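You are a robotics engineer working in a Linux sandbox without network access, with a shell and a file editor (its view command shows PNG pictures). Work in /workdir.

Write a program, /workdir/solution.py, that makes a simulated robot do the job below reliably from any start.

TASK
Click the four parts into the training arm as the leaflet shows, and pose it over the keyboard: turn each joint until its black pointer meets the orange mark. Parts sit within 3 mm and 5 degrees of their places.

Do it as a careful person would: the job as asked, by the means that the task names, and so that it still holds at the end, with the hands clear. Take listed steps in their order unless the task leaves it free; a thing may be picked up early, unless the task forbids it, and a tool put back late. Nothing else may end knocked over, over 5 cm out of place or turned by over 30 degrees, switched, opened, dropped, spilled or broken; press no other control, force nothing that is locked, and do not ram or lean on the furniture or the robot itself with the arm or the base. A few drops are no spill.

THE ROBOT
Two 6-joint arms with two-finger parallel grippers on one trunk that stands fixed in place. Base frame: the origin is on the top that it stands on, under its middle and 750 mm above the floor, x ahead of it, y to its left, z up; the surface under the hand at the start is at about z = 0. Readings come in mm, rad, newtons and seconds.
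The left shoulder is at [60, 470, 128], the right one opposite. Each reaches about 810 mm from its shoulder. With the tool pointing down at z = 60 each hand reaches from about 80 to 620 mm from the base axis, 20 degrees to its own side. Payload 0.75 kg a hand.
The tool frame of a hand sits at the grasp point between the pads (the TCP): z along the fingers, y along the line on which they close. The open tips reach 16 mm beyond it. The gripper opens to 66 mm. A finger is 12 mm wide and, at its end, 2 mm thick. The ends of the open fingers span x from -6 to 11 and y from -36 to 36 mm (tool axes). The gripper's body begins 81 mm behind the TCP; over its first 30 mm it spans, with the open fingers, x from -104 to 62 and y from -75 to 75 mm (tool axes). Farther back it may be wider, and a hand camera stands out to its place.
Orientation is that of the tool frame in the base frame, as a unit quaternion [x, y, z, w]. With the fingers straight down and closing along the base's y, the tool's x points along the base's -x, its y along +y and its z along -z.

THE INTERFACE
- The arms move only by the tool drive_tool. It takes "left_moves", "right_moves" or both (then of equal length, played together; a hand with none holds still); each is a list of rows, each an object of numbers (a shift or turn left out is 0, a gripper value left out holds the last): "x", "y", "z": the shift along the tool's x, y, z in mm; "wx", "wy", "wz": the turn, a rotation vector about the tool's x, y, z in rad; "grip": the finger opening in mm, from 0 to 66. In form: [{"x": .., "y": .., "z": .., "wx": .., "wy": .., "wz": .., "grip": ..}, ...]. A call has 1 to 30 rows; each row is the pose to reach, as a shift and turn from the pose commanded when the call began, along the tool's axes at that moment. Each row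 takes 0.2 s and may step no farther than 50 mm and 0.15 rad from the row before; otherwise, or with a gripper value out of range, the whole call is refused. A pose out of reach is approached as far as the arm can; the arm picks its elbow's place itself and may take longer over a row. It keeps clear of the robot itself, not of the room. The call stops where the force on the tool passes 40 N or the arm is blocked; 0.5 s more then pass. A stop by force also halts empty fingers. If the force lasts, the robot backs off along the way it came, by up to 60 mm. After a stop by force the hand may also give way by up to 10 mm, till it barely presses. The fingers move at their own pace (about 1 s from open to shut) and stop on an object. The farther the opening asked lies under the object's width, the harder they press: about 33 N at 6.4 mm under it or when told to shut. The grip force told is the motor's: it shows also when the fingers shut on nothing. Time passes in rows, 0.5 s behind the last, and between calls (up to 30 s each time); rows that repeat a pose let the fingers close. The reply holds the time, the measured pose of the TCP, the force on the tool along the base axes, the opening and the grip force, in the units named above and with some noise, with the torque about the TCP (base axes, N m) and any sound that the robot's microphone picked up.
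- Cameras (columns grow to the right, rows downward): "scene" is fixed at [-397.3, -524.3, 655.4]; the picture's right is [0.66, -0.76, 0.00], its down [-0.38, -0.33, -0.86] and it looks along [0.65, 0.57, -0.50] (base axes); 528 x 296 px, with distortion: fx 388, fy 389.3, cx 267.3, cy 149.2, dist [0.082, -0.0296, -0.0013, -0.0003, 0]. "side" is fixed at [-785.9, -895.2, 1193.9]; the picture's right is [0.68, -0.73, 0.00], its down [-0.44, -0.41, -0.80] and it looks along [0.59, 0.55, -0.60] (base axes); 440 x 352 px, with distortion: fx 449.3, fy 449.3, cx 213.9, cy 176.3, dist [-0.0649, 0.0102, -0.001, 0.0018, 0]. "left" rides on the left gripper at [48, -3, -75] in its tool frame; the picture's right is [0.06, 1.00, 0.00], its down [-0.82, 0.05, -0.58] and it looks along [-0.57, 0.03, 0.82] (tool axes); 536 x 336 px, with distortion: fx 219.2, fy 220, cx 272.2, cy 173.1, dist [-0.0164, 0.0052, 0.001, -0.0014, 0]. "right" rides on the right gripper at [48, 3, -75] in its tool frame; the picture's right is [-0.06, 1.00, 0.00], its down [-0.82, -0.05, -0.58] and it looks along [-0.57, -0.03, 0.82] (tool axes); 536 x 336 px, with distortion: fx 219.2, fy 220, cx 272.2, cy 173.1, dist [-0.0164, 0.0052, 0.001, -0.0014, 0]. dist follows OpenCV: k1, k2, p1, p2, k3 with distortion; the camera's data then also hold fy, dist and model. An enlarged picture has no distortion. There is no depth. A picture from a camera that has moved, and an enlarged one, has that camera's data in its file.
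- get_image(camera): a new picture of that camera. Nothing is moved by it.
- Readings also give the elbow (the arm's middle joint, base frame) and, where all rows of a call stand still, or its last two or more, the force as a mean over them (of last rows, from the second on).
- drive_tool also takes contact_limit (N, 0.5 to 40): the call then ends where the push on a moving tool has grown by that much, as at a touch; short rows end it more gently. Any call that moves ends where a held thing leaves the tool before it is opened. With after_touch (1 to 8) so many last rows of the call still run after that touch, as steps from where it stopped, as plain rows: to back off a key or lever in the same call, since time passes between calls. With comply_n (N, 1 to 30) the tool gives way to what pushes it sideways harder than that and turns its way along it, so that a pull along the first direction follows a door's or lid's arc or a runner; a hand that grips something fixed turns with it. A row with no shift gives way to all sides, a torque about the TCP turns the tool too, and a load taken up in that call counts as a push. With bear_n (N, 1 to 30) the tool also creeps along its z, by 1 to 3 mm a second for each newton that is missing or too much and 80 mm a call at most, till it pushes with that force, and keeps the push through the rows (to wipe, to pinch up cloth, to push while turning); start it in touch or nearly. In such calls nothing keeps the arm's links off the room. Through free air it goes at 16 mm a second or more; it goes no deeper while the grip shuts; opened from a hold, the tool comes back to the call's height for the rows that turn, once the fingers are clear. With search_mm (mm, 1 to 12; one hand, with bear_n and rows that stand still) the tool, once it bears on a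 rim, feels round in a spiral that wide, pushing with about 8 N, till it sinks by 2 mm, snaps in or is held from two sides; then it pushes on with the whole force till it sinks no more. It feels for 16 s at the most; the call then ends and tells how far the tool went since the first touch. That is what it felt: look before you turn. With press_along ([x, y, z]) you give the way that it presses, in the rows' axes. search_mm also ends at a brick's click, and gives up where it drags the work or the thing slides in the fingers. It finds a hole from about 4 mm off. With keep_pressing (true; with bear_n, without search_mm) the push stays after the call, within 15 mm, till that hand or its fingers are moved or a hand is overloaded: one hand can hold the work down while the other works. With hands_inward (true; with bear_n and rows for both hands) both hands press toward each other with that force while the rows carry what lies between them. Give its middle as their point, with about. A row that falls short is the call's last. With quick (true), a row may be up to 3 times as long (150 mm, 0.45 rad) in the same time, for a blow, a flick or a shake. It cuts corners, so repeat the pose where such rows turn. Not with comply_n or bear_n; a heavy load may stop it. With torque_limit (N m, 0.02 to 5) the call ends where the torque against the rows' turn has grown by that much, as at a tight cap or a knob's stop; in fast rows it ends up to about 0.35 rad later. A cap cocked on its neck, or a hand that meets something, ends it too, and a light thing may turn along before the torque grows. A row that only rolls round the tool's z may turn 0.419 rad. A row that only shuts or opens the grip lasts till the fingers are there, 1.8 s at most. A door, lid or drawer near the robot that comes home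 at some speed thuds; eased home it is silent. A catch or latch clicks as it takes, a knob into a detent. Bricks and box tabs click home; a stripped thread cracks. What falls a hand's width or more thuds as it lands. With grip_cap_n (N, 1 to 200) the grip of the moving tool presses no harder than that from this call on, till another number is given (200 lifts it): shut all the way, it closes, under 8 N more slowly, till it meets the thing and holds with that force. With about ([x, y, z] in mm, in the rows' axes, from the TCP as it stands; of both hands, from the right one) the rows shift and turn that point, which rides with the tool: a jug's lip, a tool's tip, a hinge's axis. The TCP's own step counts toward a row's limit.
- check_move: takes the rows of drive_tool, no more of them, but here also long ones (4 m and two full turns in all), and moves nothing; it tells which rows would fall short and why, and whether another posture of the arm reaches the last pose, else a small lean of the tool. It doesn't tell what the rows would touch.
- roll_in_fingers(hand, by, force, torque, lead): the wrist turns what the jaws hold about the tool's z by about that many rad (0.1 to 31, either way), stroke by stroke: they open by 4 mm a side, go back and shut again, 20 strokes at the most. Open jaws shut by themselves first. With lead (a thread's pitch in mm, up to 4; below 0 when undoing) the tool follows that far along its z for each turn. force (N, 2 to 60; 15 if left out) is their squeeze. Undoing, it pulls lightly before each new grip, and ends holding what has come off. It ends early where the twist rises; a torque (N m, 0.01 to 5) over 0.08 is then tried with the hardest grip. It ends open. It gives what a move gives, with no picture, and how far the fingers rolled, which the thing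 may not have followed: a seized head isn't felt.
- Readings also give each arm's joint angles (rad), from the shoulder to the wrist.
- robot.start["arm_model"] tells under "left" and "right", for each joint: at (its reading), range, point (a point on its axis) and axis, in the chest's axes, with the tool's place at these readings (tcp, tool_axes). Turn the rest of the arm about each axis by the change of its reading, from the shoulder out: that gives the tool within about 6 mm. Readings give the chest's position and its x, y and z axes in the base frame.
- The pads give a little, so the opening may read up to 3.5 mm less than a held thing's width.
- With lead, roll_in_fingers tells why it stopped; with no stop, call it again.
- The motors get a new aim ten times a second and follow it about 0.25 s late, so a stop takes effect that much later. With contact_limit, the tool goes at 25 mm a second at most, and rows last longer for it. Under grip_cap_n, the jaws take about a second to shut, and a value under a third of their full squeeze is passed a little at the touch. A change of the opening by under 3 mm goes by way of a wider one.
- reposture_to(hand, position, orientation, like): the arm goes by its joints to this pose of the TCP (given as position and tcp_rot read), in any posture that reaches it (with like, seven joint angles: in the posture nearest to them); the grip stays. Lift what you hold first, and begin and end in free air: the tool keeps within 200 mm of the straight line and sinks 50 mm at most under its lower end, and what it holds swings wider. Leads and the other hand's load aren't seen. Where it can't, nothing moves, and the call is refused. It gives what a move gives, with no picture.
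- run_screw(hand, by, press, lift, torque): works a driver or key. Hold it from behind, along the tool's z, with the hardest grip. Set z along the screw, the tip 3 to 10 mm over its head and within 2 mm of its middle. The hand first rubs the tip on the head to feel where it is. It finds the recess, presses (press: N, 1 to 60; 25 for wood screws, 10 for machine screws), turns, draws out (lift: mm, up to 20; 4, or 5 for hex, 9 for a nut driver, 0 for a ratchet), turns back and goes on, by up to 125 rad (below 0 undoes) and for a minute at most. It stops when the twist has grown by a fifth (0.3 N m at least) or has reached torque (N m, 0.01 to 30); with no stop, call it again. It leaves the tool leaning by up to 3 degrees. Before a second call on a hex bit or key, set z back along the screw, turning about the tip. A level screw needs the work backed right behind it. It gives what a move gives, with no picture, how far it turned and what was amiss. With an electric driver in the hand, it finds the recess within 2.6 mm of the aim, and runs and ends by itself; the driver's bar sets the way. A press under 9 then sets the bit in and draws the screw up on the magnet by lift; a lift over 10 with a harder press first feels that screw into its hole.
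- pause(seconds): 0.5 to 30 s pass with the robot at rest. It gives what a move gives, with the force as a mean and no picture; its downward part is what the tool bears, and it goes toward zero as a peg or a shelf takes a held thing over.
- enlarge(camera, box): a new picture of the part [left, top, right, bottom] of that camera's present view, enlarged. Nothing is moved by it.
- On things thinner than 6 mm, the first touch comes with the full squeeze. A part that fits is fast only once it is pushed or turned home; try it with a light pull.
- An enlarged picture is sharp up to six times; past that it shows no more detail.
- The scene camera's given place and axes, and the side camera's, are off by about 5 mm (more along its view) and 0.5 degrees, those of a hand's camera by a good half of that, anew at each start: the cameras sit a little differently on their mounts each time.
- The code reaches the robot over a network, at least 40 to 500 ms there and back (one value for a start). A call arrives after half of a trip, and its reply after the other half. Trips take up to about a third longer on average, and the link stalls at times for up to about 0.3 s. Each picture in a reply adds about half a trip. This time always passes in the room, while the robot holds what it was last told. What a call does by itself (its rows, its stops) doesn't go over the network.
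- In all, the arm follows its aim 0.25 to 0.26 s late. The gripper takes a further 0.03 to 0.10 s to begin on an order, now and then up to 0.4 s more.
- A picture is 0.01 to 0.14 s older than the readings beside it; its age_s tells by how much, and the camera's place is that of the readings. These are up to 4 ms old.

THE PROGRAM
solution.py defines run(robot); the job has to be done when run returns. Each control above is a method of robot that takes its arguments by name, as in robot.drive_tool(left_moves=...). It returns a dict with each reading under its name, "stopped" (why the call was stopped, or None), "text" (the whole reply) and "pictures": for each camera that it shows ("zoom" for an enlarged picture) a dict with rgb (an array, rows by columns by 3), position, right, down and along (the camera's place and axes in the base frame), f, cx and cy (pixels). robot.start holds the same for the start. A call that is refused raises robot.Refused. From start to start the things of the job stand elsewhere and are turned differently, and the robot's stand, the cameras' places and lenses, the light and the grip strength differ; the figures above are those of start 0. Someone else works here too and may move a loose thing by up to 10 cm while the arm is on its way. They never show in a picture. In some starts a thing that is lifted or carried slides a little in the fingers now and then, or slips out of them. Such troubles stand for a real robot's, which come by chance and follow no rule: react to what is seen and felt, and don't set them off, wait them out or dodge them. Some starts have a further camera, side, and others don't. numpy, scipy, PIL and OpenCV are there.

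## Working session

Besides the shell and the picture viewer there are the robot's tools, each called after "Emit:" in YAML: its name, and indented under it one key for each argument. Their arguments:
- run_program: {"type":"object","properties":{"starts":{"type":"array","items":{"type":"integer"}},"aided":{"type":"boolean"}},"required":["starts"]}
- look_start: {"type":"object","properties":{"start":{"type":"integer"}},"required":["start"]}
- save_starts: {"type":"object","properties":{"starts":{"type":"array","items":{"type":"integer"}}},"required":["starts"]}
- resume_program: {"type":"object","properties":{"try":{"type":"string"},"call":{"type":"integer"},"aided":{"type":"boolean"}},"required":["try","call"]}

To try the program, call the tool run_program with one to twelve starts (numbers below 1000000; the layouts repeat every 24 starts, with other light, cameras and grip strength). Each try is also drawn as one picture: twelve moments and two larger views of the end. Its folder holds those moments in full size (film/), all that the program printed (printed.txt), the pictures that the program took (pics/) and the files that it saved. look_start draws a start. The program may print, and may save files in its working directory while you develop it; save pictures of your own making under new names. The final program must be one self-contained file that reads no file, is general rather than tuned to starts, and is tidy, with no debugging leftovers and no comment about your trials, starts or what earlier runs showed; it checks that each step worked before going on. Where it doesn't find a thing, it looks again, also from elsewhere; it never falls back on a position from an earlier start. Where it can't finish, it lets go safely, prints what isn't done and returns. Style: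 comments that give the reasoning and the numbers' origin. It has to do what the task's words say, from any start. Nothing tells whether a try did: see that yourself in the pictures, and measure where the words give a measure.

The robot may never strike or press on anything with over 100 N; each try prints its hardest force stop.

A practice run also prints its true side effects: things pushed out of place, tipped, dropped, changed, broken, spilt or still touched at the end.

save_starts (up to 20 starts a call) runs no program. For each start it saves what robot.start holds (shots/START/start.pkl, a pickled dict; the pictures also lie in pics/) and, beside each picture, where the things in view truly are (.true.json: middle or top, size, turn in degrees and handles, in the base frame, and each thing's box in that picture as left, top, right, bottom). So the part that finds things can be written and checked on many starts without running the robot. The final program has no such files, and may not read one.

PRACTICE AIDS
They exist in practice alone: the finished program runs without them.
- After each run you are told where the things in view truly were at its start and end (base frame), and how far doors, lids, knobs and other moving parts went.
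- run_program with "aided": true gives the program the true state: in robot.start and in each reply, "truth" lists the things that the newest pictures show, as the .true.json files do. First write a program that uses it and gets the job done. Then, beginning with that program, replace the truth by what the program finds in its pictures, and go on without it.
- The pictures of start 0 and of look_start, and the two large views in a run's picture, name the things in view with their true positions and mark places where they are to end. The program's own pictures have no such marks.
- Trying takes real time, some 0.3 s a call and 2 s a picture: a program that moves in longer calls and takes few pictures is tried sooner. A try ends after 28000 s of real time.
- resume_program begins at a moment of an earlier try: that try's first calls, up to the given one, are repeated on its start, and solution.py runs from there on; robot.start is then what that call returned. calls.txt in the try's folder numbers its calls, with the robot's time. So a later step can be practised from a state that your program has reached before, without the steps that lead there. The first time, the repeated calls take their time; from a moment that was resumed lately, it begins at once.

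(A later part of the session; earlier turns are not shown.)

```bash
cd /workdir; cat src/60_bench.py
```

```text
# ---------------------------------------------------------------------------------------------
# The bench: finding out where everything is, with the working hand's camera.
# ---------------------------------------------------------------------------------------------

# What a calibration solves for, and how far each may be off: the height (mm) and lean (rad) of the
# arm's root, five joints' offsets, the camera on its mount, the plate's x, y and heading (degrees).
CALIBRATION = np.r_[3, .006, .006, [.035] * 5, [3] * 3, [.004] * 3, 300, 300, 30]
# The share of a part's outline that has to show. Two or three close views show .55 or more of it,
# and the edges of other things pass for .4 at most. In a single view from above, the black battery
# mirrors the desk and shows as little as .4, and an outline that is 8 mm off finds under .3.
FOUND, LIKELY = .47, .36
ARM_NAMES = ("turret", "upper link", "fore link", "end piece")


def viewpoint(point, distance, azimuth, tilt, upside_down):
    """The tool's pose for seeing a point 14 degrees off the tool's z, clear of the fingertips."""
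    tool = pointing(point, azimuth + 180, 14 + tilt) if upside_down else pointing(point, azimuth, 14 - tilt)
    return tool @ shift(*-apply(shift(48, 0, -75) @ turn("y", -14), (0, 0, distance)))


class Bench:
    def __init__(self, robot):
        self.left, self.right = Hand(robot, "left"), Hand(robot, "right")
        self.hand, self.other = self.left, self.right
        self.parts = kit()
        self.plate = self.angles = self.marks = self.rack = None
        self.site = None        # the plate's pose at the start; the furniture stands round that
        self.end = None         # the end piece's pose, as last seen from close by
        self.overview = []

    def seat(self, part):
        return (self.end if part.on_end else self.plate) @ part.seat

    def placed(self):
        """The parts that aren't in the hand, each with its pose."""
        return [(part, self.seat(part) if part.seated else part.pose) for part in self.parts
                if part is not self.hand.part and (part.seated or not part.lost)]

    def things(self):
        """Shapes and pose of all that has been seen, by name."""
        things = {part.name: (part.shapes, pose) for part, pose in self.placed()}
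        things.update(zip(ARM_NAMES, zip(LINKS, link_frames(self.plate, self.angles)[:3] + (self.end,))))
        things["plate"] = PLATE_BODY, self.plate
        if self.rack is not None:
            things["rack"] = RACK, self.rack
        return things

    def solids(self, but=None, clutter=False):
        """What the arm keeps clear of. The clutter is a layer over the desk as high as a loose part
        may stand, for one can be moved at any time. At first it covers the folded training arm, and
        as long as the stylus isn't found, that in its tube."""
        solids = self.other.bulk()
        if self.angles is None:
            solids += furniture_solids(shift(170, 160)) + furniture_solids(shift(170, 260))
        else:
            solids += furniture_solids(self.site) + training_arm_solids(self.plate, self.angles)
            for name, (shapes, pose) in self.things().items():
                if name not in ARM_NAMES + ("plate", but):
                    solids += solids_of(name, shapes, pose)
        if clutter:
            height = 270 if self.angles is None else 110 if self.parts[-1].lost else 55
            solids.append(Solid("clutter", np.eye(4), (30, -200, 0), (430, 380, height)))
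        return solids

    def go(self, goal, grip=None):
        if not self.hand.go(goal, self.solids(clutter=True), grip):
            raise Stuck("there is no free way for the hand")

    def change_to(self, hand):
        """Work on with this hand; the one that has worked so far waits at its own side."""
        if hand is not self.hand:
            self.go(pointing((170, 400 if self.hand is self.left else -400, 300), 0))
            self.hand, self.other = self.other, self.hand

    def look(self, point, distance, zoom, tilt, unlike=(), azimuths=range(0, 360, 15)):
        """A picture of a point, at about this tilt from straight down, with nothing in the way and
        from another side than the pictures `unlike`."""
        hand, solids = self.hand, self.solids(clutter=True)
        options = list(product(distance * np.array([1, 1.25, 1.6, 2.1]), azimuths, tilt + np.array([0, -10, 10, -20, -35]), (0, 1)))
        poses = np.array([viewpoint(point, *option) for option in options])
        far, _, tilts, _ = np.array(options).T
        eyes = (poses @ hand.mount)[:, :3, 3]
        cost = far / distance * 6 + np.abs(tilts - tilt) / 8
        cost += norm((inverse(poses, hand.shoulder) - hand.joints) * JOINT_REACH, axis=1) / 500
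        for picture in unlike:
            before = picture.camera[:3, 3] - point
            cost += 8 * ramp((eyes - point) @ before / far / norm(before), .5, 1) ** 2
        round_it = point + lathe((12, 0))[::9]
        rays = round_it + np.linspace(.05, .9, 30)[:, None, None, None] * (eyes[:, None] - round_it)
        blocked = [(solid.distance(rays) < 0).any(axis=0) for solid in solids[:-1] if solid.distance(point) > 0
                   and solid.name != "desk"]
        cost += 12 * np.any(blocked, axis=0).mean(axis=1)
        able = hand.room(poses, solids, 66) > 22
        for rank, k in enumerate(np.flatnonzero(able)[np.argsort(cost[able])]):
            if rank in (0, 1, 2, 4, 8, 16, 32, 64) and hand.go(poses[k], solids, 66):   # the next best is much the same
                return hand.picture(point, zoom)
        raise Stuck("the camera can't get a view")

    def refine(self, pictures, name, shapes, pose, pivot, spread, reaches=(16, 8, 4, 2, 2)):
        """A thing's pose fitted to the pictures, and the share of its outline that was found.
        `spread` is how far it may be off, in mm and degrees about the frame `pivot`."""
        others = [(unsought(others), at) for other, (others, at) in self.things().items() if other != name]

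        def moved(x):
            return pivot @ screw(x) @ inv(pivot) @ pose

        x, share = fit(lambda x: [(picture, picture.facing([(shapes, moved(x))] + others)) for picture in pictures],
                       np.zeros(6), np.r_[spread[:3], np.radians(spread[3:])], reaches)
        return moved(x), share

    # ----- the robot's own errors, and the training arm -----

    def adopt(self, x):
        """Take over the numbers of a calibration, and the training arm's angles if they follow."""
        hand = self.hand
        hand.shoulder = hand.told_shoulder @ screw([0, 0, x[0], x[1], x[2], 0])
        hand.offsets, hand.mount = np.r_[0, x[3:8]], hand.told_mount @ screw(x[8:14])
        plate = shift(*x[14:16]) @ turn("z", x[16])
        if hand is self.left:
            self.plate = self.site = plate
        else:       # the left hand's measures stand, so the right arm's root is moved to agree with them
            hand.shoulder = self.plate @ inv(plate) @ hand.shoulder
        if len(x) > 17:
            self.set_angles(x[17:])

    def set_angles(self, angles):
        self.angles, self.end = np.array(angles, float), link_frames(self.plate, angles)[3]

    @contextmanager
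    def supposing(self, angles):
        """For a while, take the training arm to have these angles."""
        known = self.angles, self.end
        self.set_angles(angles)
        try:
            yield
        finally:
            self.angles, self.end = known

    def calibrate(self, pictures, x):
        """The hand's readings are off by up to 25 mm, nearly all of it from steady offsets of the
        joints. The plate and the hand's own fingers, seen from many sides, give these."""
        pictures = [copy(picture) for picture in pictures]
        for picture in pictures:
            picture.riders = [(finger_shapes(picture.opening, "black"), np.eye(4))]

        def scene(x):
            self.adopt(x)
            things = [(PLATE, self.plate)] + (list(self.things().values()) if len(x) > 17 else [])
            return [(picture, picture.facing(things)) for picture in pictures]

        x, share = fit(scene, x, np.r_[CALIBRATION, [5] * 4][:len(x)], (16, 8, 4, 2, 2), np.r_[np.zeros(14), x[14:]])
        self.adopt(x)
        return x, share

    def find_plate(self):
        """From high above the training arm: pictures of its white plate, and a first calibration."""
        corners = PLATE[0].points
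        guess = shift(200, 200) if self.plate is None else self.plate
        pictures, sightings, aim = [], [], apply(guess, (0, 0, PLATE_TOP))
        free = np.eye(17)[np.r_[:8, 14:17]]     # the sightings are too rough to tell about the camera's mount

        def misses(x):
            self.adopt(x @ free)
            return np.concatenate([(picture.project(apply(inv(picture.camera) @ self.plate, corners)) - pixels).ravel() / 3
                                   for picture, pixels in sightings] + [x[:8] / CALIBRATION[:8]])

        for _ in range(12):
            pictures.append(self.look(aim, 420, 1.3, 30, pictures[-4:]))
            cells, white, count = desk_map(pictures[-1:], [], PLATE_TOP, lambda rgb: likeness(rgb, "white"))
            white = ramp(white / np.percentile(white[count > 0], 99), .3, .55)
            plate, merit = find_slab(cells, (white - .4) * count * (cells[..., 1] > -50), (75, 75), range(-30, 31, 3))
            # The white links hide part of the plate; under .3 of merit they have misled the search.
            if merit > .3 and (not sightings or norm(apply(plate, (0, 0, PLATE_TOP)) - aim) < 90):
                aim = apply(plate, (0, 0, PLATE_TOP))
                sightings.append((pictures[-1], pictures[-1].project(apply(inv(pictures[-1].camera) @ plate, corners))))
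            if len(sightings) >= 2 and len(pictures) >= 4:
                x = least_squares(misses, np.r_[np.zeros(8), aim[:2], 0], x_scale=free @ CALIBRATION, loss="soft_l1").x
                x, share = self.calibrate(pictures, x @ free)
                if share > .65:         # .8 when it is right; a fit that has caught on wrong edges gives .5
                    self.hand.spare, self.hand.gains = 0., self.white_balance(pictures)
                    return pictures, x
                self.adopt(np.r_[np.zeros(14), guess[:2, 3], heading(guess)])
        raise Stuck("the training arm's plate isn't to be seen")

    def white_balance(self, pictures):
        """The gains that give the plate the slightly warm white for which `likeness` is made."""
        spots = apply(self.plate, list(product(range(-70, 71, 5), range(-70, 71, 5), [PLATE_TOP])))
        rgb = np.hstack([picture.sample(picture.project(apply(inv(picture.camera), [spots]))) for picture in pictures])[0]
        rgb = rgb[likeness(rgb, "white") > .4]
        white = np.median(rgb[rgb.max(axis=1) <= max(252, np.percentile(rgb.max(axis=1), 10))], axis=0)    # not burnt out
        return self.hand.gains * [1.03, 1, .94] * white[1] / white

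    def rough_angles(self, pictures):
        """To 7.5 degrees, the angles at which balls round the purple bodies take in the most purple
        pixels for their size: first without the end piece, then with it for the best 300."""
        balls = [(0, (0, 0, 34), 36), (1, (0, 0, 0), 28), (2, (0, 0, 0), 28), (3, (0, 0, 0), 28),
                 (3, (54, 0, 0), 19), (3, (84, 0, 0), 19)]

        def ranked(options, balls):
            links = np.array([link_frames(self.plate, angles) for angles in options])
            merit = np.zeros(len(options))
            for picture in pictures:
                pixels = 5 * np.argwhere(likeness(picture.rgb[::5, ::5], "purple") > .5)[:, ::-1]
                rays = np.c_[(pixels - picture.centre) / picture.f, np.ones(len(pixels))]
                rays /= norm(rays, axis=1, keepdims=True)
                taken = False
                for link, point, radius in balls:
                    at = apply(inv(picture.camera), links[:, link, :3] @ np.r_[point, 1])
                    squared = np.sum(at ** 2, axis=1)
                    taken = taken | (squared[:, None] - (at @ rays.T) ** 2 < radius ** 2)
                    merit -= .2 * np.pi * (radius * picture.f / 5) ** 2 / squared / (len(rays) + 30)
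                merit += taken.sum(axis=1) / (len(rays) + 30)
            return [options[k] for k in np.argsort(-merit)]

        steps = [np.arange(low, high + 1, 7.5) for low, high in SCALES]
        options = ranked(list(product(*steps[:3], [0])), balls[:4])[:300]
        return ranked([angles[:3] + (wrist,) for angles in options for wrist in steps[3]], balls)[0]

    def fit_angles(self, pictures, angles):
        """The training arm's angles from a guess; True if the pictures bear them out."""
        def scene(angles):
            self.set_angles(angles)
            things = [(shapes if name in ARM_NAMES[1:] else unsought(shapes), pose)
                      for name, (shapes, pose) in self.things().items()]
            return [(picture, picture.facing(things)) for picture in pictures]

        before = self.angles, self.end
        angles, share = fit(scene, angles, [4] * 4, (24, 16, 8, 4, 2, 2))
        self.set_angles(angles)
        if share < .45:         # the dials hide a third of the purple outline; a wrong pose finds under .4
            self.angles, self.end = before
        return share >= .45

    def read_mark(self, joint, pictures):
        """The angle at which a joint's pointer would lie on the middle of the orange mark, or None.
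        The pointer is on the link's back end; a drum has a dial on each face."""
        degrees = np.arange(SCALES[joint][0] - 12, SCALES[joint][1] + 12.1)
        links = [link_frames(self.plate, np.where(np.arange(4) == joint, d, self.angles))[joint] for d in degrees]
        pointer = list(product((-18, -20.5), (-16.2, 16.2), [0]) if joint else product((-41, -43.5), [0], [PLATE_TOP + .2]))
        points = np.array([apply(link, pointer) for link in links])
        orange = shown = 0
        for picture in pictures:
            eye = apply(inv(links[0]), picture.camera[:3, 3])
            square_on = (eye[1 if joint else 2] / norm(eye)) ** 4
            like, shows = picture.colour_at(points, "orange", self.things().values())
            orange, shown = orange + square_on * like.sum(axis=1), shown + square_on * shows.sum(axis=1)
        orange /= np.maximum(shown, .3)
        orange = np.maximum(orange - .3, 0) * (np.abs(degrees - degrees[orange.argmax()]) < 20)
        if np.count_nonzero(orange) < 9:
            return None
        mark = orange @ degrees / orange.sum()
        return 15. * round(mark / 15) if abs(mark - 15 * round(mark / 15)) < 3.5 else mark       # on a tick

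    def dial_view(self, joint, unlike):
        """A close picture of a joint's dial."""
        link = link_frames(self.plate, self.angles)[joint]
        if joint == 0:
            return self.look(apply(link, (-25, 0, PLATE_TOP)), 260, 2, 40, unlike)
        sides = [self.angles[0] + side + off for side in (-90, 90) for off in range(-45, 46, 15)]
        return self.look(link[:3, 3], 210, 2.2, 55, unlike, sides)

    def get_bearings(self):
        """Calibrate, get the right arm out of the way, and read the training arm's angles and marks."""
        self.left.line(shift(z=max(320 - self.left.pose[2, 3], 0)) @ self.left.pose, grip=66)
        pictures, x = self.find_plate()
        most = len(pictures) + 4
        while not self.fit_angles(pictures, self.rough_angles(pictures)):
            if len(pictures) == most:
                raise Stuck("the training arm's pose can't be made out")
            pictures.append(self.look(apply(self.plate, (0, 0, 100)), 380, 1.3, 40, pictures))
            x, _ = self.calibrate(pictures, x)
        x, _ = self.calibrate(pictures, np.r_[x, self.angles])
        if self.right.pose[1, 3] > -300:
            self.hand, self.other = self.right, self.left
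            self.change_to(self.left)
        close = []
        for tilt in (25, 45, 30, 50):
            close.append(self.look(apply(self.plate, (-10, 0, PLATE_TOP)), 290, 2, tilt, close))
        x, _ = self.calibrate(pictures + close, x)
        for attempt in range(3):
            close += [self.dial_view(joint, close[-1:]) for joint in range(4)]
            x, share = self.calibrate(pictures + close, x)
            self.marks = [self.read_mark(joint, close) for joint in range(4)]
            if share > .7 and None not in self.marks:
                self.marks = np.array(self.marks)
                return
        raise Stuck("the training arm's pose or its marks can't be made out")

    def calibrate_right(self, part):
        """The right hand only fetches a part that the left can't reach. It is calibrated by what
        the left has measured: the plate, the rack and that part."""
        pictures, x = self.find_plate()
        for point in list(apply(self.rack, [(-60, 0, 17), (40, 0, 17)])) + [apply(part.pose, part.middle)] * 3:
            pictures.append(self.look(point, 260, 1.5, 35, pictures[-2:]))
            with self.supposing(self.angles):
                x, _ = self.calibrate(pictures, np.r_[x[:17], self.angles])

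    def see_plate(self):
        """The plate stands only by its weight: after a mishap, see whether it has been dragged."""
        pictures = []
        for tilt in (25, 45):
            pictures.append(self.look(apply(self.plate, (-10, 0, PLATE_TOP)), 290, 2, tilt, pictures))
        plate, share = self.refine(pictures, "plate", PLATE, self.plate, self.plate, (8, 8, .01, .01, .01, 4),
                                   (32, 24, 16, 8, 4, 2, 2))
        if share > .55 and np.any(np.greater(apart(plate, self.plate), (1.5, .7))):    # more than two views err by
            self.plate = plate
            self.set_angles(self.angles)

    def see_arm(self):
        """Measure the training arm's angles anew; search for them if they aren't near the last ones."""
        pictures, middle = [], apply(link_frames(self.plate, self.angles)[2], (100, 0, 0))
        for attempt in range(3):
            for tilt in (50, 40):
                pictures.append(self.look(middle, 270, 1.6, tilt, pictures))
            if self.fit_angles(pictures, self.angles) or self.fit_angles(pictures, self.rough_angles(pictures)):
                return
        raise Stuck("the training arm's pose can't be made out")

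    # ----- the rack and the loose parts -----

    def hiders(self, but, bases):
        return [([Shape(block(-solid.half - 2, solid.half + 2))], solid.pose) for solid in self.solids(but)
                if solid.name not in bases]

    def survey(self, keyboard):
        """Pictures of all the free desk round the plate, of the keyboard too if asked, and from them
        the rack's pose."""
        earlier, self.overview = self.overview, []
        aims = [(150, 90), (150, -100), (130, -260), (-50, -270), (-70, -130), (-40, 110)]
        for k, (x, y) in enumerate(aims + [(320, 120), (320, -80)] * keyboard):
            self.overview.append(self.look(apply(self.plate, (x, y, 0)), 380, 1.5, 25, self.overview[-1:] + earlier[k:k + 1]))
        cells, grey, count = desk_map(self.overview, self.hiders(None, BASES), 17, lambda rgb: likeness(rgb, "plain"))
        rack, _ = find_slab(cells, (grey - .5) * (count > 0), (125, 35), range(-90, 90, 3))
        tube = [(100, 0, z) for z in range(45, 80, 5)]
        rack = max((rack, rack @ turn("z", 180)), key=lambda pose: sum(
            picture.colour_at(apply(pose, tube), "plain")[0].sum() +
            3 * picture.colour_at(apply(pose @ shift(z=25), tube), "yellow")[0].sum() for picture in self.overview))
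        rack, share = self.refine(self.overview, "rack", RACK, rack, rack, (4, 4, .1, .1, .1, 3), (8, 4, 2))
        if share > .5:
            self.rack = rack

    def likely_places(self, part):
        """Spots of the survey that stand out from their surroundings as the part would, best first."""
        places, hiders = [], self.hiders(part.name, part.bases)
        for height in {round(apply(rest, part.middle)[2] / 15) * 15 + 5 for rest in part.rests}:
            cells, signs, count = desk_map(self.overview, hiders, height, part.signs)
            seen = np.float32(count > 0)
            near, round_it = (cv2.GaussianBlur(signs * seen, (0, 0), mm / CELL) /
                              (cv2.GaussianBlur(seen, (0, 0), mm / CELL) + .15) for mm in (8, 25))
            merit = (near - round_it) * np.minimum(count, 2) / 2
            peaks = (merit == cv2.dilate(merit, np.ones((15, 15)))) & (merit > .03)
            places += zip(merit[peaks], cells[peaks])
        places = [place for _, place in sorted(places, key=lambda pair: -pair[0])]
        return [place for k, place in enumerate(places) if all(norm((place - p)[:2]) > 30 for p in places[:k])][:4]

    def fit_part(self, part, pictures, pose, spread, pivot=None):
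        """Like refine; an outline doesn't count unless the part's bright colour is where it belongs.
        Close views agree only to a mm, which is several pixels, so each may be that far off."""
        pivot = shift(*apply(pose, part.middle)) if pivot is None else pivot
        pose, share = self.refine(pictures, part.name, part.shapes, pose, pivot, spread)
        share = max(share, np.mean([self.refine([picture], part.name, part.shapes, pose, pivot, [.2] * 3 + [.01] * 3, (4, 2))[1]
                                    for picture in pictures]))
        bright = [shape.points.mean(axis=0) + (x, 0, 0) for shape in part.shapes if shape.colour == part.colour
                  for x in (-5, 0, 5)]
        seen = max(picture.colour_at(apply(pose, bright), part.colour)[0].max() for picture in pictures)
        return pose, share if seen > .4 else share / 2

    def identify(self, part, place):
        """Look for the part at a place from close by; True if it is there."""
        pictures = []
        for tilt in (35, 50):
            pictures.append(self.look(place, 180, 2.6, tilt, pictures))
        # It may stand on the desk, in a pocket of the rack or on it, in a socket of the plate, or on that or the keys.
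        shifts = np.array(list(product(np.arange(-30, 31, 1.5), np.arange(-30, 31, 1.5), (0, 7, 14, 17, 26))))
        under = shifts + place * [1, 1, 0] - [0, 0, 1]
        bases = [solid for solid in self.solids() if solid.name in part.bases]
        shifts = shifts[np.any([solid.distance(under) < 0 for solid in bases], axis=0)]

        def fitted(lie, tilt, doubt=0.):
            poses = [shift(*place[:2]) @ turn("z", yaw) @ lie for yaw in range(0, 360, 12)]
            resting = match(pictures, part.shapes, poses, part.middle, shifts)
            pose, share = self.fit_part(part, pictures, resting, (4, 4, 2, tilt, tilt, 8))
            # Seen from one side, a box fits in two lies; the wrong one has to float or sink for that.
            afloat = abs(apply(pose, part.middle)[2] - apply(resting, part.middle)[2])
            return share - doubt - .04 * max(afloat - 1.5 - 20 * doubt, 0), pose, share - doubt, tilt

        fits = [fitted(rest, 1 if rest[2, 2] > .9 else 4) for rest in part.rests]
        if .2 < max(found[0] for found in fits) < .6:       # after a fall it may lean on an edge
            fits += [fitted(part.resting(turn(axis, lean)), 10, .15) for axis in "xy" for lean in (10, 25, 45, 68, 115, 140)]
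        _, pose, share, tilt = max(fits, key=lambda found: found[0])
        if share < LIKELY:
            return False
        # A low view shows the foot, whose turn counts for the lamp; three starts cover a quarter turn.
        pictures.append(self.look(apply(pose, part.middle), 150, 3.5, 60, pictures))
        pose, share = best_fit(self.fit_part(part, pictures, pose @ turn("z", spin), (2, 2, 2, tilt, tilt, 10))
                               for spin in (0, 30, -30))
        if part.name == "stylus" and pose[2, 2] < .5:       # it is round: count it as lying the way it is set down
            pose = pose @ turn("z", np.degrees(np.arctan2(-pose[2, 1], -pose[2, 0])))
        if share > FOUND:
            part.pose, part.lost = pose, False
        return share > FOUND

    def find(self, part):
        """Look for a lost part where it last was, or under that; then survey anew and follow the hints."""
        if part.pose is not None:
            place, standing = apply(part.pose, part.middle), apply(part.rests[0], part.middle)
            if self.identify(part, np.r_[place[:2], min(place[2], standing[2] + PLATE_TOP)]):
                return
        for attempt in range(3):
            if attempt or part.pose is not None or not self.overview:
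                self.survey(keyboard=part.on_end and part.pose is not None)
            if self.rack is not None and any(self.identify(part, place) for place in self.likely_places(part)):
                return
        raise Stuck("the %s isn't to be found" % part.name)
```

```bash
cd /workdir; cat src/25_vision.py src/30_things.py src/35_parts.py
```

```text
# ---------------------------------------------------------------------------------------------
# Seeing. A thing is a list of convex shapes; its pose is found by laying their outlines on the
# edges in one picture or several.
# ---------------------------------------------------------------------------------------------

def ramp(value, zero, one):
    return np.clip((value - zero) / (one - zero), 0, 1)


def likeness(rgb, colour):
    """How much pixels look like a colour of the kit, 0 to 1. Log ratios of the channels stay the
    same in light and shade: (red, blue) against green is about (.35, -.2) for the desk, (1.5, 0)
    for red, (.7, -1) for orange, (.2, -1.4) for yellow, (-.8, -.7) for green, (.4, .65) for purple."""
    log = np.log(rgb + 10.)
    red, blue = log[..., 0] - log[..., 1], log[..., 2] - log[..., 1]
    if colour == "bright":
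        return ramp(log[..., 2], 2.3, 5.6)
    if colour == "any":
        return np.ones_like(red)
    if colour == "red":
        return ramp(red, .75, 1.1)
    if colour == "orange":
        return ramp(red, .4, .55) * ramp(blue, -.45, -.7)
    if colour == "yellow":          # over the black keyboard it burns out; .15 is enough to show an edge
        return np.maximum(ramp(blue, -.65, -.95) * ramp(red, .55, .42), .15 * ramp(-blue - np.abs(red), .1, .3))
    if colour == "yellowish":       # a thin line of yellow, blurred with what lies round it
        return ramp(-blue - np.abs(red), .2, .45)
    if colour == "green":
        return ramp(red, -.2, -.45) * ramp(blue, -.1, -.25)
    if colour == "purple":
        return ramp(blue, .12, .35) * ramp(red, -.05, .1)
    plain = ramp(red, .3, .15) * ramp(red, -.3, -.15) * ramp(blue, .3, .15) * ramp(blue, -.7, -.45)
    if colour == "white":
        return plain * ramp(rgb[..., 1], 40, 255)
    if colour == "black":
        return .5 * plain * ramp(rgb[..., 1], 170, 10) + .5 * ramp(log[..., 0], 5.2, 3.)
    return plain


def block(low, high, bevel=0.):
    """The corners of a box, with rounded edges if there is a bevel."""
    corners = np.array(np.meshgrid(*zip(np.add(low, bevel), np.subtract(high, bevel)))).reshape(3, -1).T
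    if not bevel:
        return corners
    outward = np.array(np.meshgrid((0, 1), (0, 1), (0, 1))).reshape(3, -1).T[1:]
    outward = outward / norm(outward, axis=1, keepdims=True)
    return np.vstack([c + bevel * outward * np.sign(c - corners.mean(axis=0)) for c in corners])


def lathe(*rings):
    """Points of a round body about z, from pairs of radius and height."""
    a = np.linspace(0, 2 * np.pi, 36, endpoint=False)
    return np.vstack([np.c_[r * np.cos(a), r * np.sin(a), np.full(36, z)] for r, z in rings])


class Shape:
    """The hull of some points. Its outline is sought where it has a colour: that colour lies
    inside the outline, or round it for a `hole`. A flat shape hides nothing."""

    def __init__(self, points, colour=None, hole=False):
        self.points, self.colour, self.hole = np.array(points, float), colour, hole
        self.planes = None
        if np.linalg.matrix_rank(self.points - self.points[0], 1e-3) == 3:
            self.planes = np.unique(ConvexHull(self.points).equations.round(5), axis=0)

    def hides(self, eye, points):
        if self.planes is None:
            return np.zeros(len(points), bool)
        outside = points @ self.planes[:, :3].T + self.planes[:, 3] + .25   # what lies on it shows
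        rate = (eye - points) @ self.planes[:, :3].T + 1e-9
        cross = -outside / rate
        return np.where(rate < 0, cross, 0).max(axis=1) < np.where(rate > 0, cross, 1).min(axis=1)


def facing_shapes(shapes, pose):
    """All but the labels on the far side of the body (the first shape); the pose is in the camera's frame."""
    return [shape for shape in shapes if shape.planes is not None
            or not shapes[0].hides(inv(pose)[:3, 3], shape.points.mean(axis=0, keepdims=True))[0]]


class Picture:
    """An enlarged picture of a hand's camera, with the readings that belong to it."""

    def __init__(self, shot, hand):
        self.rgb = cv2.GaussianBlur(np.float32(shot["rgb"] * hand.gains), (0, 0), .7)
        self.f, self.centre = shot["f"], np.array([shot["cx"], shot["cy"]])
        self.size = np.array(self.rgb.shape[1::-1])
        self.hand, self.readings, self.opening = hand, hand.joints - hand.offsets, hand.opening
        self.riders = [(finger_shapes(hand.opening), np.eye(4))]        # in tool axes
        if hand.part:
            self.riders.append((unsought(hand.part.shapes), hand.hold))

    @property
    def camera(self):
        return forward(self.readings + self.hand.offsets, self.hand.shoulder)[0][0] @ self.hand.mount

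    def facing(self, things):
        """Things (pairs of shapes and pose) in the camera's frame, and what rides on the hand."""
        return [(shapes, back @ pose) for group, back in ((things, inv(self.camera)), (self.riders, inv(self.hand.mount)))
                for shapes, pose in group]

    def project(self, points):
        """Pixels of points in the camera's frame."""
        return self.centre + self.f * points[..., :2] / np.maximum(points[..., 2:], 1)

    def shows(self, pixels, border=4):
        return np.all((pixels > border) & (pixels < self.size - 1 - border), axis=-1)

    def sample(self, pixels):
        """Colours at a table of pixels."""
        u, v = np.float32(pixels).transpose(2, 0, 1)
        return cv2.remap(self.rgb, u, v, cv2.INTER_LINEAR, borderMode=cv2.BORDER_REPLICATE)

    def outline(self, shape, pose, step=4.):
        """Points along a shape's outline, in its own frame, and the way out in the picture."""
        seen = apply(pose, shape.points)
        if seen[:, 2].min() < 5:
            return np.zeros((0, 3)), np.zeros((0, 2))
        pixels = self.project(seen)
        a = cv2.convexHull(np.float32(pixels), returnPoints=False).ravel()
        b = np.roll(a, -1)
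        side = pixels[b] - pixels[a]
        length = norm(side, axis=1) + 1e-9
        ends = np.cumsum(length)
        edge_on = cv2.contourArea(np.float32(pixels[a])) < 2 * ends[-1]     # under 4 pixels wide
        way = np.arange(step / 2, 0 if edge_on else ends[-1], step)
        k = np.searchsorted(ends, way)
        back = ((ends[k] - way) / length[k])[:, None]
        out = side[k, ::-1] * [1, -1] / length[k, None]
        return back * shape.points[a[k]] + (1 - back) * shape.points[b[k]], -out if shape.hole else out

    def colour_at(self, points, colour, hiding=()):
        """How much points of the room look like a colour, and which of them show."""
        seen = apply(inv(self.camera), points).reshape(-1, 3)
        shown = self.visible(seen, self.facing(hiding))
        u, v = np.int32(np.round(self.project(seen[shown]))).T
        like = np.zeros(len(seen))
        like[shown] = likeness(self.rgb[v, u], colour)
        return like.reshape(np.shape(points)[:-1]), shown.reshape(np.shape(points)[:-1])

    def visible(self, points, things, but=None):
        """Which points (camera's frame) show, among things given as pairs of shapes and pose."""
        shown = self.shows(self.project(points))
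        for shapes, pose in things:
            back = inv(pose)
            for shape in shapes:
                if shape is not but and shown.any():
                    shown[shown] = ~shape.hides(back[:3, 3], apply(back, points[shown]))
        return shown

    def edges(self, pixels, out, colour, reach):
        """For each pixel, how far along `out` the colour ends, and how clear that edge is."""
        steps = np.arange(-reach - 4, reach + 4.1, .5)
        rgb = self.sample(pixels[:, None] + steps[:, None] * out[:, None])
        like, root = likeness(rgb, colour), np.sqrt(rgb)
        slope = norm(root[:, 6:-10] - root[:, 10:-6], axis=2)
        change = .3 if colour == "any" else np.maximum(like[:, 3:-13] - like[:, 13:-3], 0)
        score = np.sqrt(change) * slope / (slope + 1.5)
        rows = np.arange(len(pixels))[:, None]
        best = np.argmax(score * np.exp(-.3 * (steps[8:-8] / reach) ** 2), axis=1)[:, None]
        # The edge lies where the two colours are mixed half and half.
        near = rgb[rows, best + np.arange(2, 15)]
        jump = near[:, :2].mean(axis=1) - near[:, -2:].mean(axis=1)
        fall = np.maximum(np.einsum("nsc,nc->ns", near[:, :-1] - near[:, 1:], jump), 0) ** 2 + 1e-9
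        fine = fall @ np.arange(-2.75, 2.8, .5) / fall.sum(axis=1)
        return steps[8 + best[:, 0]] + fine, ramp(score[rows, best][:, 0], .05, .3)


def fit(scene, start, spread, reaches=(12, 6, 3, 2), centre=None):
    """The numbers for which scene(numbers), a list of pictures with their things (shapes, and pose
    in the camera's frame), matches best. `spread` says how far they may lie from `centre` (the
    start, if there is none). Gives the numbers and the share of the outlines that was found."""
    x, spread = np.array(start, float), np.array(spread, float)
    centre = x.copy() if centre is None else np.array(centre, float)
    share = 0.
    for reach in reaches:
        found = []
        for i, (picture, things) in enumerate(scene(x)):
            for j, (shapes, pose) in enumerate(things):
                for shape in (shape for shape in facing_shapes(shapes, pose) if shape.colour):
                    points, out = picture.outline(shape, pose)
                    shown = picture.visible(apply(pose, points), things, shape)
                    if shown.any():
                        points, out = points[shown], out[shown]
                        pixels = picture.project(apply(pose, points))
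                        way, clear = picture.edges(pixels, out, shape.colour, reach)
                        found.append((i, j, points, out, pixels + way[:, None] * out, clear))
        if not found:
            return x, 0.

        def misses(x):
            views = scene(x)
            return np.concatenate([np.sum((views[i][0].project(apply(views[i][1][j][1], points)) - edge) * out, axis=1)
                                   for i, j, points, out, edge, _ in found])

        clear = np.concatenate([f[-1] for f in found])
        miss, scale = misses(x), max(reach / 4, .6)
        slopes = np.array([misses(x + d) - miss for d in np.diag(spread * 1e-3)]).T * 1e3
        step = np.zeros(len(x))
        for sweep in range(6):
            # Neighbouring edge points err together, so ten of them count as one of half a pixel.
            weight = clear / (1 + ((miss + slopes @ step) / (scale * (1 + 4 * .4 ** sweep))) ** 2) / (7 * scale ** 2)
            step = -np.linalg.solve(slopes.T * weight @ slopes + np.eye(len(x)),
                                    slopes.T @ (weight * miss) + (x - centre) / spread)
        x = x + step * spread
        share = np.mean(clear * (np.abs(misses(x)) < 1.5))
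    return x, share


def best_fit(fits):
    """Of pairs of a pose and the share of its outline that was found, the best."""
    return max(fits, key=lambda pair: pair[1])


def unsought(shapes):
    """The same shapes, only to hide others."""
    shapes = [copy(shape) for shape in shapes]
    for shape in shapes:
        shape.colour = None
    return shapes


CELL = 3.       # mm, of the maps of the desk


def desk_map(pictures, hiding, height, measure):
    """A level over the desk as the pictures show it: the cells' places, the mean of measure(rgb)
    over the pictures in which no `hiding` thing (shapes and pose) is in the way, and their number."""
    cells = np.stack(np.meshgrid(np.arange(-90, 640, CELL), np.arange(-330, 560, CELL), height, indexing="ij"),
                     axis=-1)[:, :, 0]
    total, count = np.zeros((2,) + cells.shape[:2], np.float32)
    for picture in pictures:
        seen = apply(inv(picture.camera), cells)
        shown = picture.visible(seen.reshape(-1, 3), picture.facing(hiding)).reshape(count.shape)
        if shown.any():
            total[shown] += measure(picture.sample(picture.project(seen))[shown])
            count += shown
    return cells, total / np.maximum(count, 1), count


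def find_slab(cells, evidence, half, yaws):
    """Where a rectangle lies on a map of evidence for (above 0) and against it: pose and merit."""
    steps = np.arange(-60, 61) * CELL
    around = np.stack(np.meshgrid(steps, steps, 0, indexing="ij"), axis=-1)[:, :, 0]
    best = None, -np.inf
    for yaw in yaws:
        beyond = (np.abs(apply(turn("z", -yaw), around)[..., :2]) - half).max(axis=-1)
        stencil = np.float32(beyond < -3) - ((beyond > 3) & (beyond < 25))
        merit = cv2.filter2D(np.float32(evidence), -1, stencil, borderType=cv2.BORDER_CONSTANT)
        merit /= np.abs(stencil).sum()
        if merit.max() > best[1]:
            best = shift(*cells.reshape(-1, 3)[merit.argmax(), :2]) @ turn("z", yaw), merit.max()
    return best


def stencils(picture, shapes, pose, scale):
    """How a thing would show (pose in the camera's frame) in the picture scaled down: a mask for
    each colour, one for the thing with a rim round it, and where their corner lies."""
    eye, shapes = inv(pose)[:3, 3], facing_shapes(shapes, pose)
    outlines = [picture.project(apply(pose, shape.points)) * scale for shape in shapes]
    corner = np.floor(np.vstack(outlines).min(axis=0)) - 7
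    canvas = np.zeros(np.int32(np.vstack(outlines).max(axis=0) - corner + 8)[::-1], np.uint8)
    middles = [shape.points.mean(axis=0) for shape in shapes]
    for k in sorted(range(len(shapes)), key=lambda k: (shapes[k].planes is None, -norm(middles[k] - eye))):
        cv2.fillConvexPoly(canvas, cv2.convexHull(np.int32((outlines[k] - corner) * 8)), k + 1, shift=3)
    masks = {colour: np.float32(np.isin(canvas, [k + 1 for k, s in enumerate(shapes) if s.colour == colour]))
             for colour in {shape.colour for shape in shapes} - {None, "any"}}
    return masks, cv2.dilate(canvas, np.ones((11, 11))) > 0, corner


def match(pictures, shapes, poses, middle, shifts):
    """Of these poses, each with any of these shifts, the one whose colours the pictures bear out
    best. The bright colours count threefold: shadows and other things are black too."""
    merit = np.zeros((len(poses), len(shifts)))
    for picture in pictures:
        back = inv(picture.camera)
        scale = min(1., apply(back @ poses[0], middle)[2] / picture.f)     # a pixel to the mm
        rgb = cv2.resize(picture.rgb, None, fx=scale, fy=scale, interpolation=cv2.INTER_AREA)
        likes = {shape.colour: np.float32(likeness(rgb, shape.colour)) for shape in shapes}
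        for k, pose in enumerate(poses):
            masks, window, corner = stencils(picture, shapes, back @ pose, scale)
            at = picture.project(apply(back, apply(pose, middle) + np.r_[[[0, 0, 0]], shifts])) * scale
            u, v = np.int32(np.round(at[1:] - at[0] + corner)).T + np.array(window.shape[::-1])[:, None] // 2
            inside = (u >= 0) & (u < rgb.shape[1]) & (v >= 0) & (v < rgb.shape[0])
            for colour, mask in masks.items():
                stencil = np.float32((mask - mask[window].mean()) * window)
                answer = cv2.filter2D(likes[colour], -1, stencil / (norm(stencil) + 1e-6))[v[inside], u[inside]]
                merit[k, inside] += answer * np.abs(answer) * (1 if colour == "black" else 3)
    k, j = np.unravel_index(merit.argmax(), merit.shape)
    return shift(*shifts[j]) @ poses[k]


# ---------------------------------------------------------------------------------------------
# The kit, measured in enlarged pictures. The plate's frame lies on the desk under the plate's
# middle, with x toward the keyboard; a part's frame lies under its foot.
# ---------------------------------------------------------------------------------------------

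PLATE_TOP = 26.
TURRET_AT = 22.                         # the turret's axis, ahead of the plate's middle
SHOULDER_HEIGHT, UPPER_LINK, FORE_LINK = 100., 130., 120.
END_TOP, SOCKET_AT, HOLE_AT = 10.5, 54., 82.     # on the end piece, from the wrist's axis
JOINTS = ("turret", "shoulder", "elbow", "wrist")
SCALES = ((-45, 135), (-30, 75), (-75, 45), (-75, 75))      # degrees; the dials have a tick every 15


def patch(x, y, half_x, half_y, z):
    return block((x - half_x, y - half_y, z), (x + half_x, y + half_y, z))[::2]


def finger_shapes(opening, colour=None):
    """The outline of the last 36 mm is sought; the rest only hides things."""
    def section(side, back):
        inner, outer = side * (opening / 2 + .3), side * (opening / 2 + 1.3 + .45 * back)
        return [(x, y, 16 - back) for x, y in ((-2.6 - .16 * back, inner), (7.6 + .31 * back, inner),
                                               (-2.6 - .2 * back, outer), (7.6 + .2 * back, outer))]
    return [Shape(section(side, a) + section(side, b), tint)
            for side in (-1, 1) for a, b, tint in ((0, 36, colour), (30, 85, None))]


def link_shapes(x, half):
    """A fork, a beam and the drum of the next joint."""
    drum = apply(shift(x) @ turn("x", 90), lathe((23.3, -16.2), (23.9, -15.6), (23.9, 15.6), (23.3, 16.2)))
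    return FORK + [Shape(block((38, -half, -half), (x - 20, half, half))), Shape(drum, "purple")]


FORK = [Shape(block((-9, y - 1.5, -9), (30, y + 1.5, 9))) for y in (-19.5, 19.5)] + \
       [Shape(block((29, -20.5, -12), (37, 20.5, 12)))]
PLATE = [Shape(patch(0, 0, 74.15, 74.15, PLATE_TOP), "white"),
         Shape(patch(-50, 36, 14.45, 25.45, PLATE_TOP), "white", hole=True),
         Shape(patch(-50, -42, 8.45, 15.45, PLATE_TOP), "white", hole=True)]
PLATE_BODY = [Shape(block((-74, -74, 0), (74, 74, PLATE_TOP)))]
END_PIECE = FORK + [Shape([p + (x, y, 0) for x in (42.5, 93) for y in (-11, 11)
                           for p in lathe((3, -END_TOP), (3, END_TOP))[::3]], "purple"),
                    Shape(patch(SOCKET_AT, 0, 6.45, 6.45, END_TOP), "bright", hole=True),
                    Shape(apply(shift(HOLE_AT), lathe((4.45, END_TOP))), "bright", hole=True)]
LINKS = [[Shape(lathe((32.9, 26.6), (32.9, 40.6), (31.9, 41.6)), "purple"), Shape(block((-14, -14, 42), (14, 14, 80))),
          Shape(apply(shift(z=SHOULDER_HEIGHT), link_shapes(0, 1)[-1].points), "purple")],
         link_shapes(UPPER_LINK, 14), link_shapes(FORE_LINK, 12), END_PIECE]


def link_frames(plate, angles):
    """Frames of turret, upper link, fore link and end piece: y along the joint, x along the link."""
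    turret = plate @ shift(TURRET_AT) @ turn("z", angles[0])
    upper = turret @ shift(z=SHOULDER_HEIGHT) @ turn("y", angles[1] - 90)
    fore = upper @ shift(UPPER_LINK) @ turn("y", angles[2] + 90)
    return turret, upper, fore, fore @ shift(FORE_LINK) @ turn("y", angles[3])


def training_arm_solids(plate, angles):
    turret, upper, fore, end = link_frames(plate, angles)
    solids = [Solid("plate", plate, (-75, -75, 0), (75, 75, PLATE_TOP)),
              Solid("turret", turret @ turn("x", 90), (-33, 26, -33), (33, 42, 33), drum=True),
              Solid("turret", turret, (-15, -15, 40), (15, 15, 80))]
    for name, link, length, half in (("upper link", upper, 110, 14), ("fore link", fore, 100, 12),
                                     ("end piece", end, 97, 12)):
        solids += [Solid(name, link, (-24, -22, -24), (24, 22, 24), drum=True),
                   Solid(name, link, (0, -22, -half - 1), (40, 22, half + 1)),
                   Solid(name, link, (40, -half - 1, -half), (length, half + 1, half))]
    return solids


def furniture_solids(plate):
    """Room left for what else is on this bench, from the plate, and for the robot's own mast."""
    base = np.eye(4)
    return [Solid("desk", base, (-900, -1500, -100), (1500, 1500, 0)),
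            Solid("keyboard", plate @ shift(292, 0, 26) @ turn("y", -4), (-36, -240, -40), (148, 240, 0)),
            Solid("cables", plate, (215, -365, 0), (440, -295, 40)),
            Solid("monitor", plate, (400, -260, 0), (600, 260, 520)),
            Solid("computer", plate, (195, -490, 0), (600, -360, 350)),
            Solid("mouse", plate @ shift(125, -265) @ turn("z", -8), (-58, -32, 0), (58, 32, 39)),
            Solid("leaflet", plate @ shift(95, -495, 115) @ turn("y", -54), (-145, -185, -8), (145, 185, 22)),
            Solid("leaflet", plate, (95, -680, 0), (185, -313, 115)),
            Solid("fans", plate, (110, 300, 0), (300, 450, 90)),
            Solid("mast", base @ turn("x", 90), (-55, 0, -55), (55, 110, 55), drum=True),
            Solid("mast", base @ turn("y", -14), (-28, -50, 100), (28, 50, 700))]


RACK = [Shape(block((-124.6, -34.5, 0), (124.6, 34.5, 17)), "plain"),
        Shape(apply(shift(100), lathe((8, 17), (8, 80))))]      # the tube that the stylus stands in
BASES = ("desk", "rack", "plate")       # what a loose part may lie on


def solids_of(name, shapes, pose):
    return [Solid(name, pose, shape.points.min(axis=0), shape.points.max(axis=0))
            for shape in shapes if shape.planes is not None]


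class Part:
    """colour: the bright one that tells it from other things. middle: the height of what is looked at.
    rests: the ways it may lie. holds: where the fingertips go (a height on its axis, how far they
    reach past that, the frame whose y they close along, the width there).
    seat: its place on the plate or, if `on_end`, on the end piece. depth: how far it goes
    in. turns: the turns that leave it the same."""

    def __init__(self, name, shapes, colour, middle, rests, holds, on_end, seat, depth, turns, most_lean):
        self.name, self.shapes, self.colour, self.middle = name, shapes, colour, np.array([0, 0, middle])
        self.on_end, self.seat, self.depth, self.most_lean = on_end, seat, depth, most_lean
        self.bases = BASES + ("keyboard",) * on_end         # only these parts are carried over it
        self.turns = [turn("z", degrees) for degrees in turns]
        self.skin = np.vstack([shape.points for shape in shapes])
        self.top = np.array([0, 0, self.skin[:, 2].max()])
        self.rests = [self.resting(rest) for rest in rests]
        grasps = [(shift(z=z) @ across @ turn("y", lean) @ turn("z", flip) @ shift(-TIP[0], 0, past - TIP[2]), width)
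                  for z, past, across, width in holds for lean in range(0, 360, 5) for flip in (0, 180)]
        self.grasps, self.widths = map(np.array, zip(*grasps))
        self.points = np.vstack([list(product(*map(np.linspace, shape.points.min(axis=0), shape.points.max(axis=0),
                                                   (2, 2, 4)))) for shape in shapes if shape.planes is not None])
        self.pose = None        # where it was last seen lying
        self.lost = True        # it has to be looked for, near that pose first
        self.seated = self.clicked = False
        self.doubts = np.zeros(len(self.grasps))    # what a grasp costs extra, as when one like it has failed

    def resting(self, turned):
        """Its pose when it is turned like this and lies on the desk with its middle over the origin."""
        pose = turned @ shift(*-self.middle)
        return shift(z=-apply(pose, self.skin)[:, 2].min()) @ pose

    def signs(self, rgb):
        """What gives it away from afar. The battery is mostly black, like much else here, and its
        stripe is two pixels wide, so that counts many times over."""
        if self.shapes[-1].planes is None:
            return 6 * likeness(rgb, "yellowish") + .3 * ramp(likeness(rgb, "black"), .15, .45)
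        return likeness(rgb, self.colour)


def kit():
    """The four parts in the leaflet's order. Every socket leaves 0.5 mm a side."""
    upright, along_x, along_z = np.eye(4), turn("z", 90), turn("x", 90)
    all_round = [turn("z", degrees) for degrees in range(0, 180, 15)]
    radio = Part("radio receiver",
                 [Shape(block((-15, -7.9, 0), (15, 7.9, 34.5), 1.5), "green"),
                  Shape(lathe((2.7, 34.5), (1.9, 50)), "black")], "green", 18,
                 [upright, turn("x", 90), turn("y", 90)],
                 [(25, 6, along_x, 30), (18, 3, along_x, 30), (25, 5, upright, 16)],
                 False, shift(-50, -42, PLATE_TOP - 12) @ turn("z", 90), 12, (0, 180), 42)
    battery = Part("battery pack",
                   [Shape(block((-24.8, -13.7, 0), (24.8, 13.7, 36.3), 1.6), "black")] +
                   [Shape(block((-24, y, 27.6), (24, y, 35))[:4], "yellow") for y in (-13.8, 13.8)], "yellow", 18,
                   [upright, turn("x", 90), turn("y", 90), turn("x", 180)],
                   [(25, 6, along_x, 50), (18, 5, along_x, 50), (18, 5, upright, 28), (18, 5, along_z, 36)],
                   False, shift(-50, 36, PLATE_TOP - 12) @ turn("z", 90), 12, (0, 180), 42)
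    lamp = Part("signal lamp",
                [Shape(block((-5.9, -5.9, 0), (5.9, 5.9, 10), .6), "black"), Shape(lathe((9.8, 10), (9.8, 18.4)), "black"),
                 Shape(lathe((8.9, 18.4), (8.9, 26.5), (8.5, 29.2), (5, 31)), "red")], "red", 18,
                [upright, turn("y", 90), turn("x", 180)], [(15.5, 3.5, across, 19.5) for across in all_round],
                True, shift(SOCKET_AT, 0, END_TOP - 10), 10, range(0, 360, 90), 16)
    stylus = Part("stylus",
                  [Shape(lathe((1.6, 0), (3.9, 9), (3.9, 60.7)), "any"),
                   Shape(lathe((7.54, 60.7), (7.54, 84.6), (7, 85.8)), "yellow")], "yellow", 73,
                  [shift(z=0), turn("y", 86)], [(z, 3.5, across, 15) for z in (69, 77) for across in all_round],
                  True, shift(HOLE_AT, 0, END_TOP - 61.5), 61.5, range(0, 360, 30), 65)
    stylus.rests[0] = shift(z=20)       # it stands only in the rack's tube
    # The upper hold leaves less of the knob to slide on. It is for a stylus that lies flat, as the
    # hand can then lean by 45 degrees both at the desk and at the socket.
    stylus.doubts[len(stylus.doubts) // 2:] = 3
    return radio, battery, lamp, stylus
```

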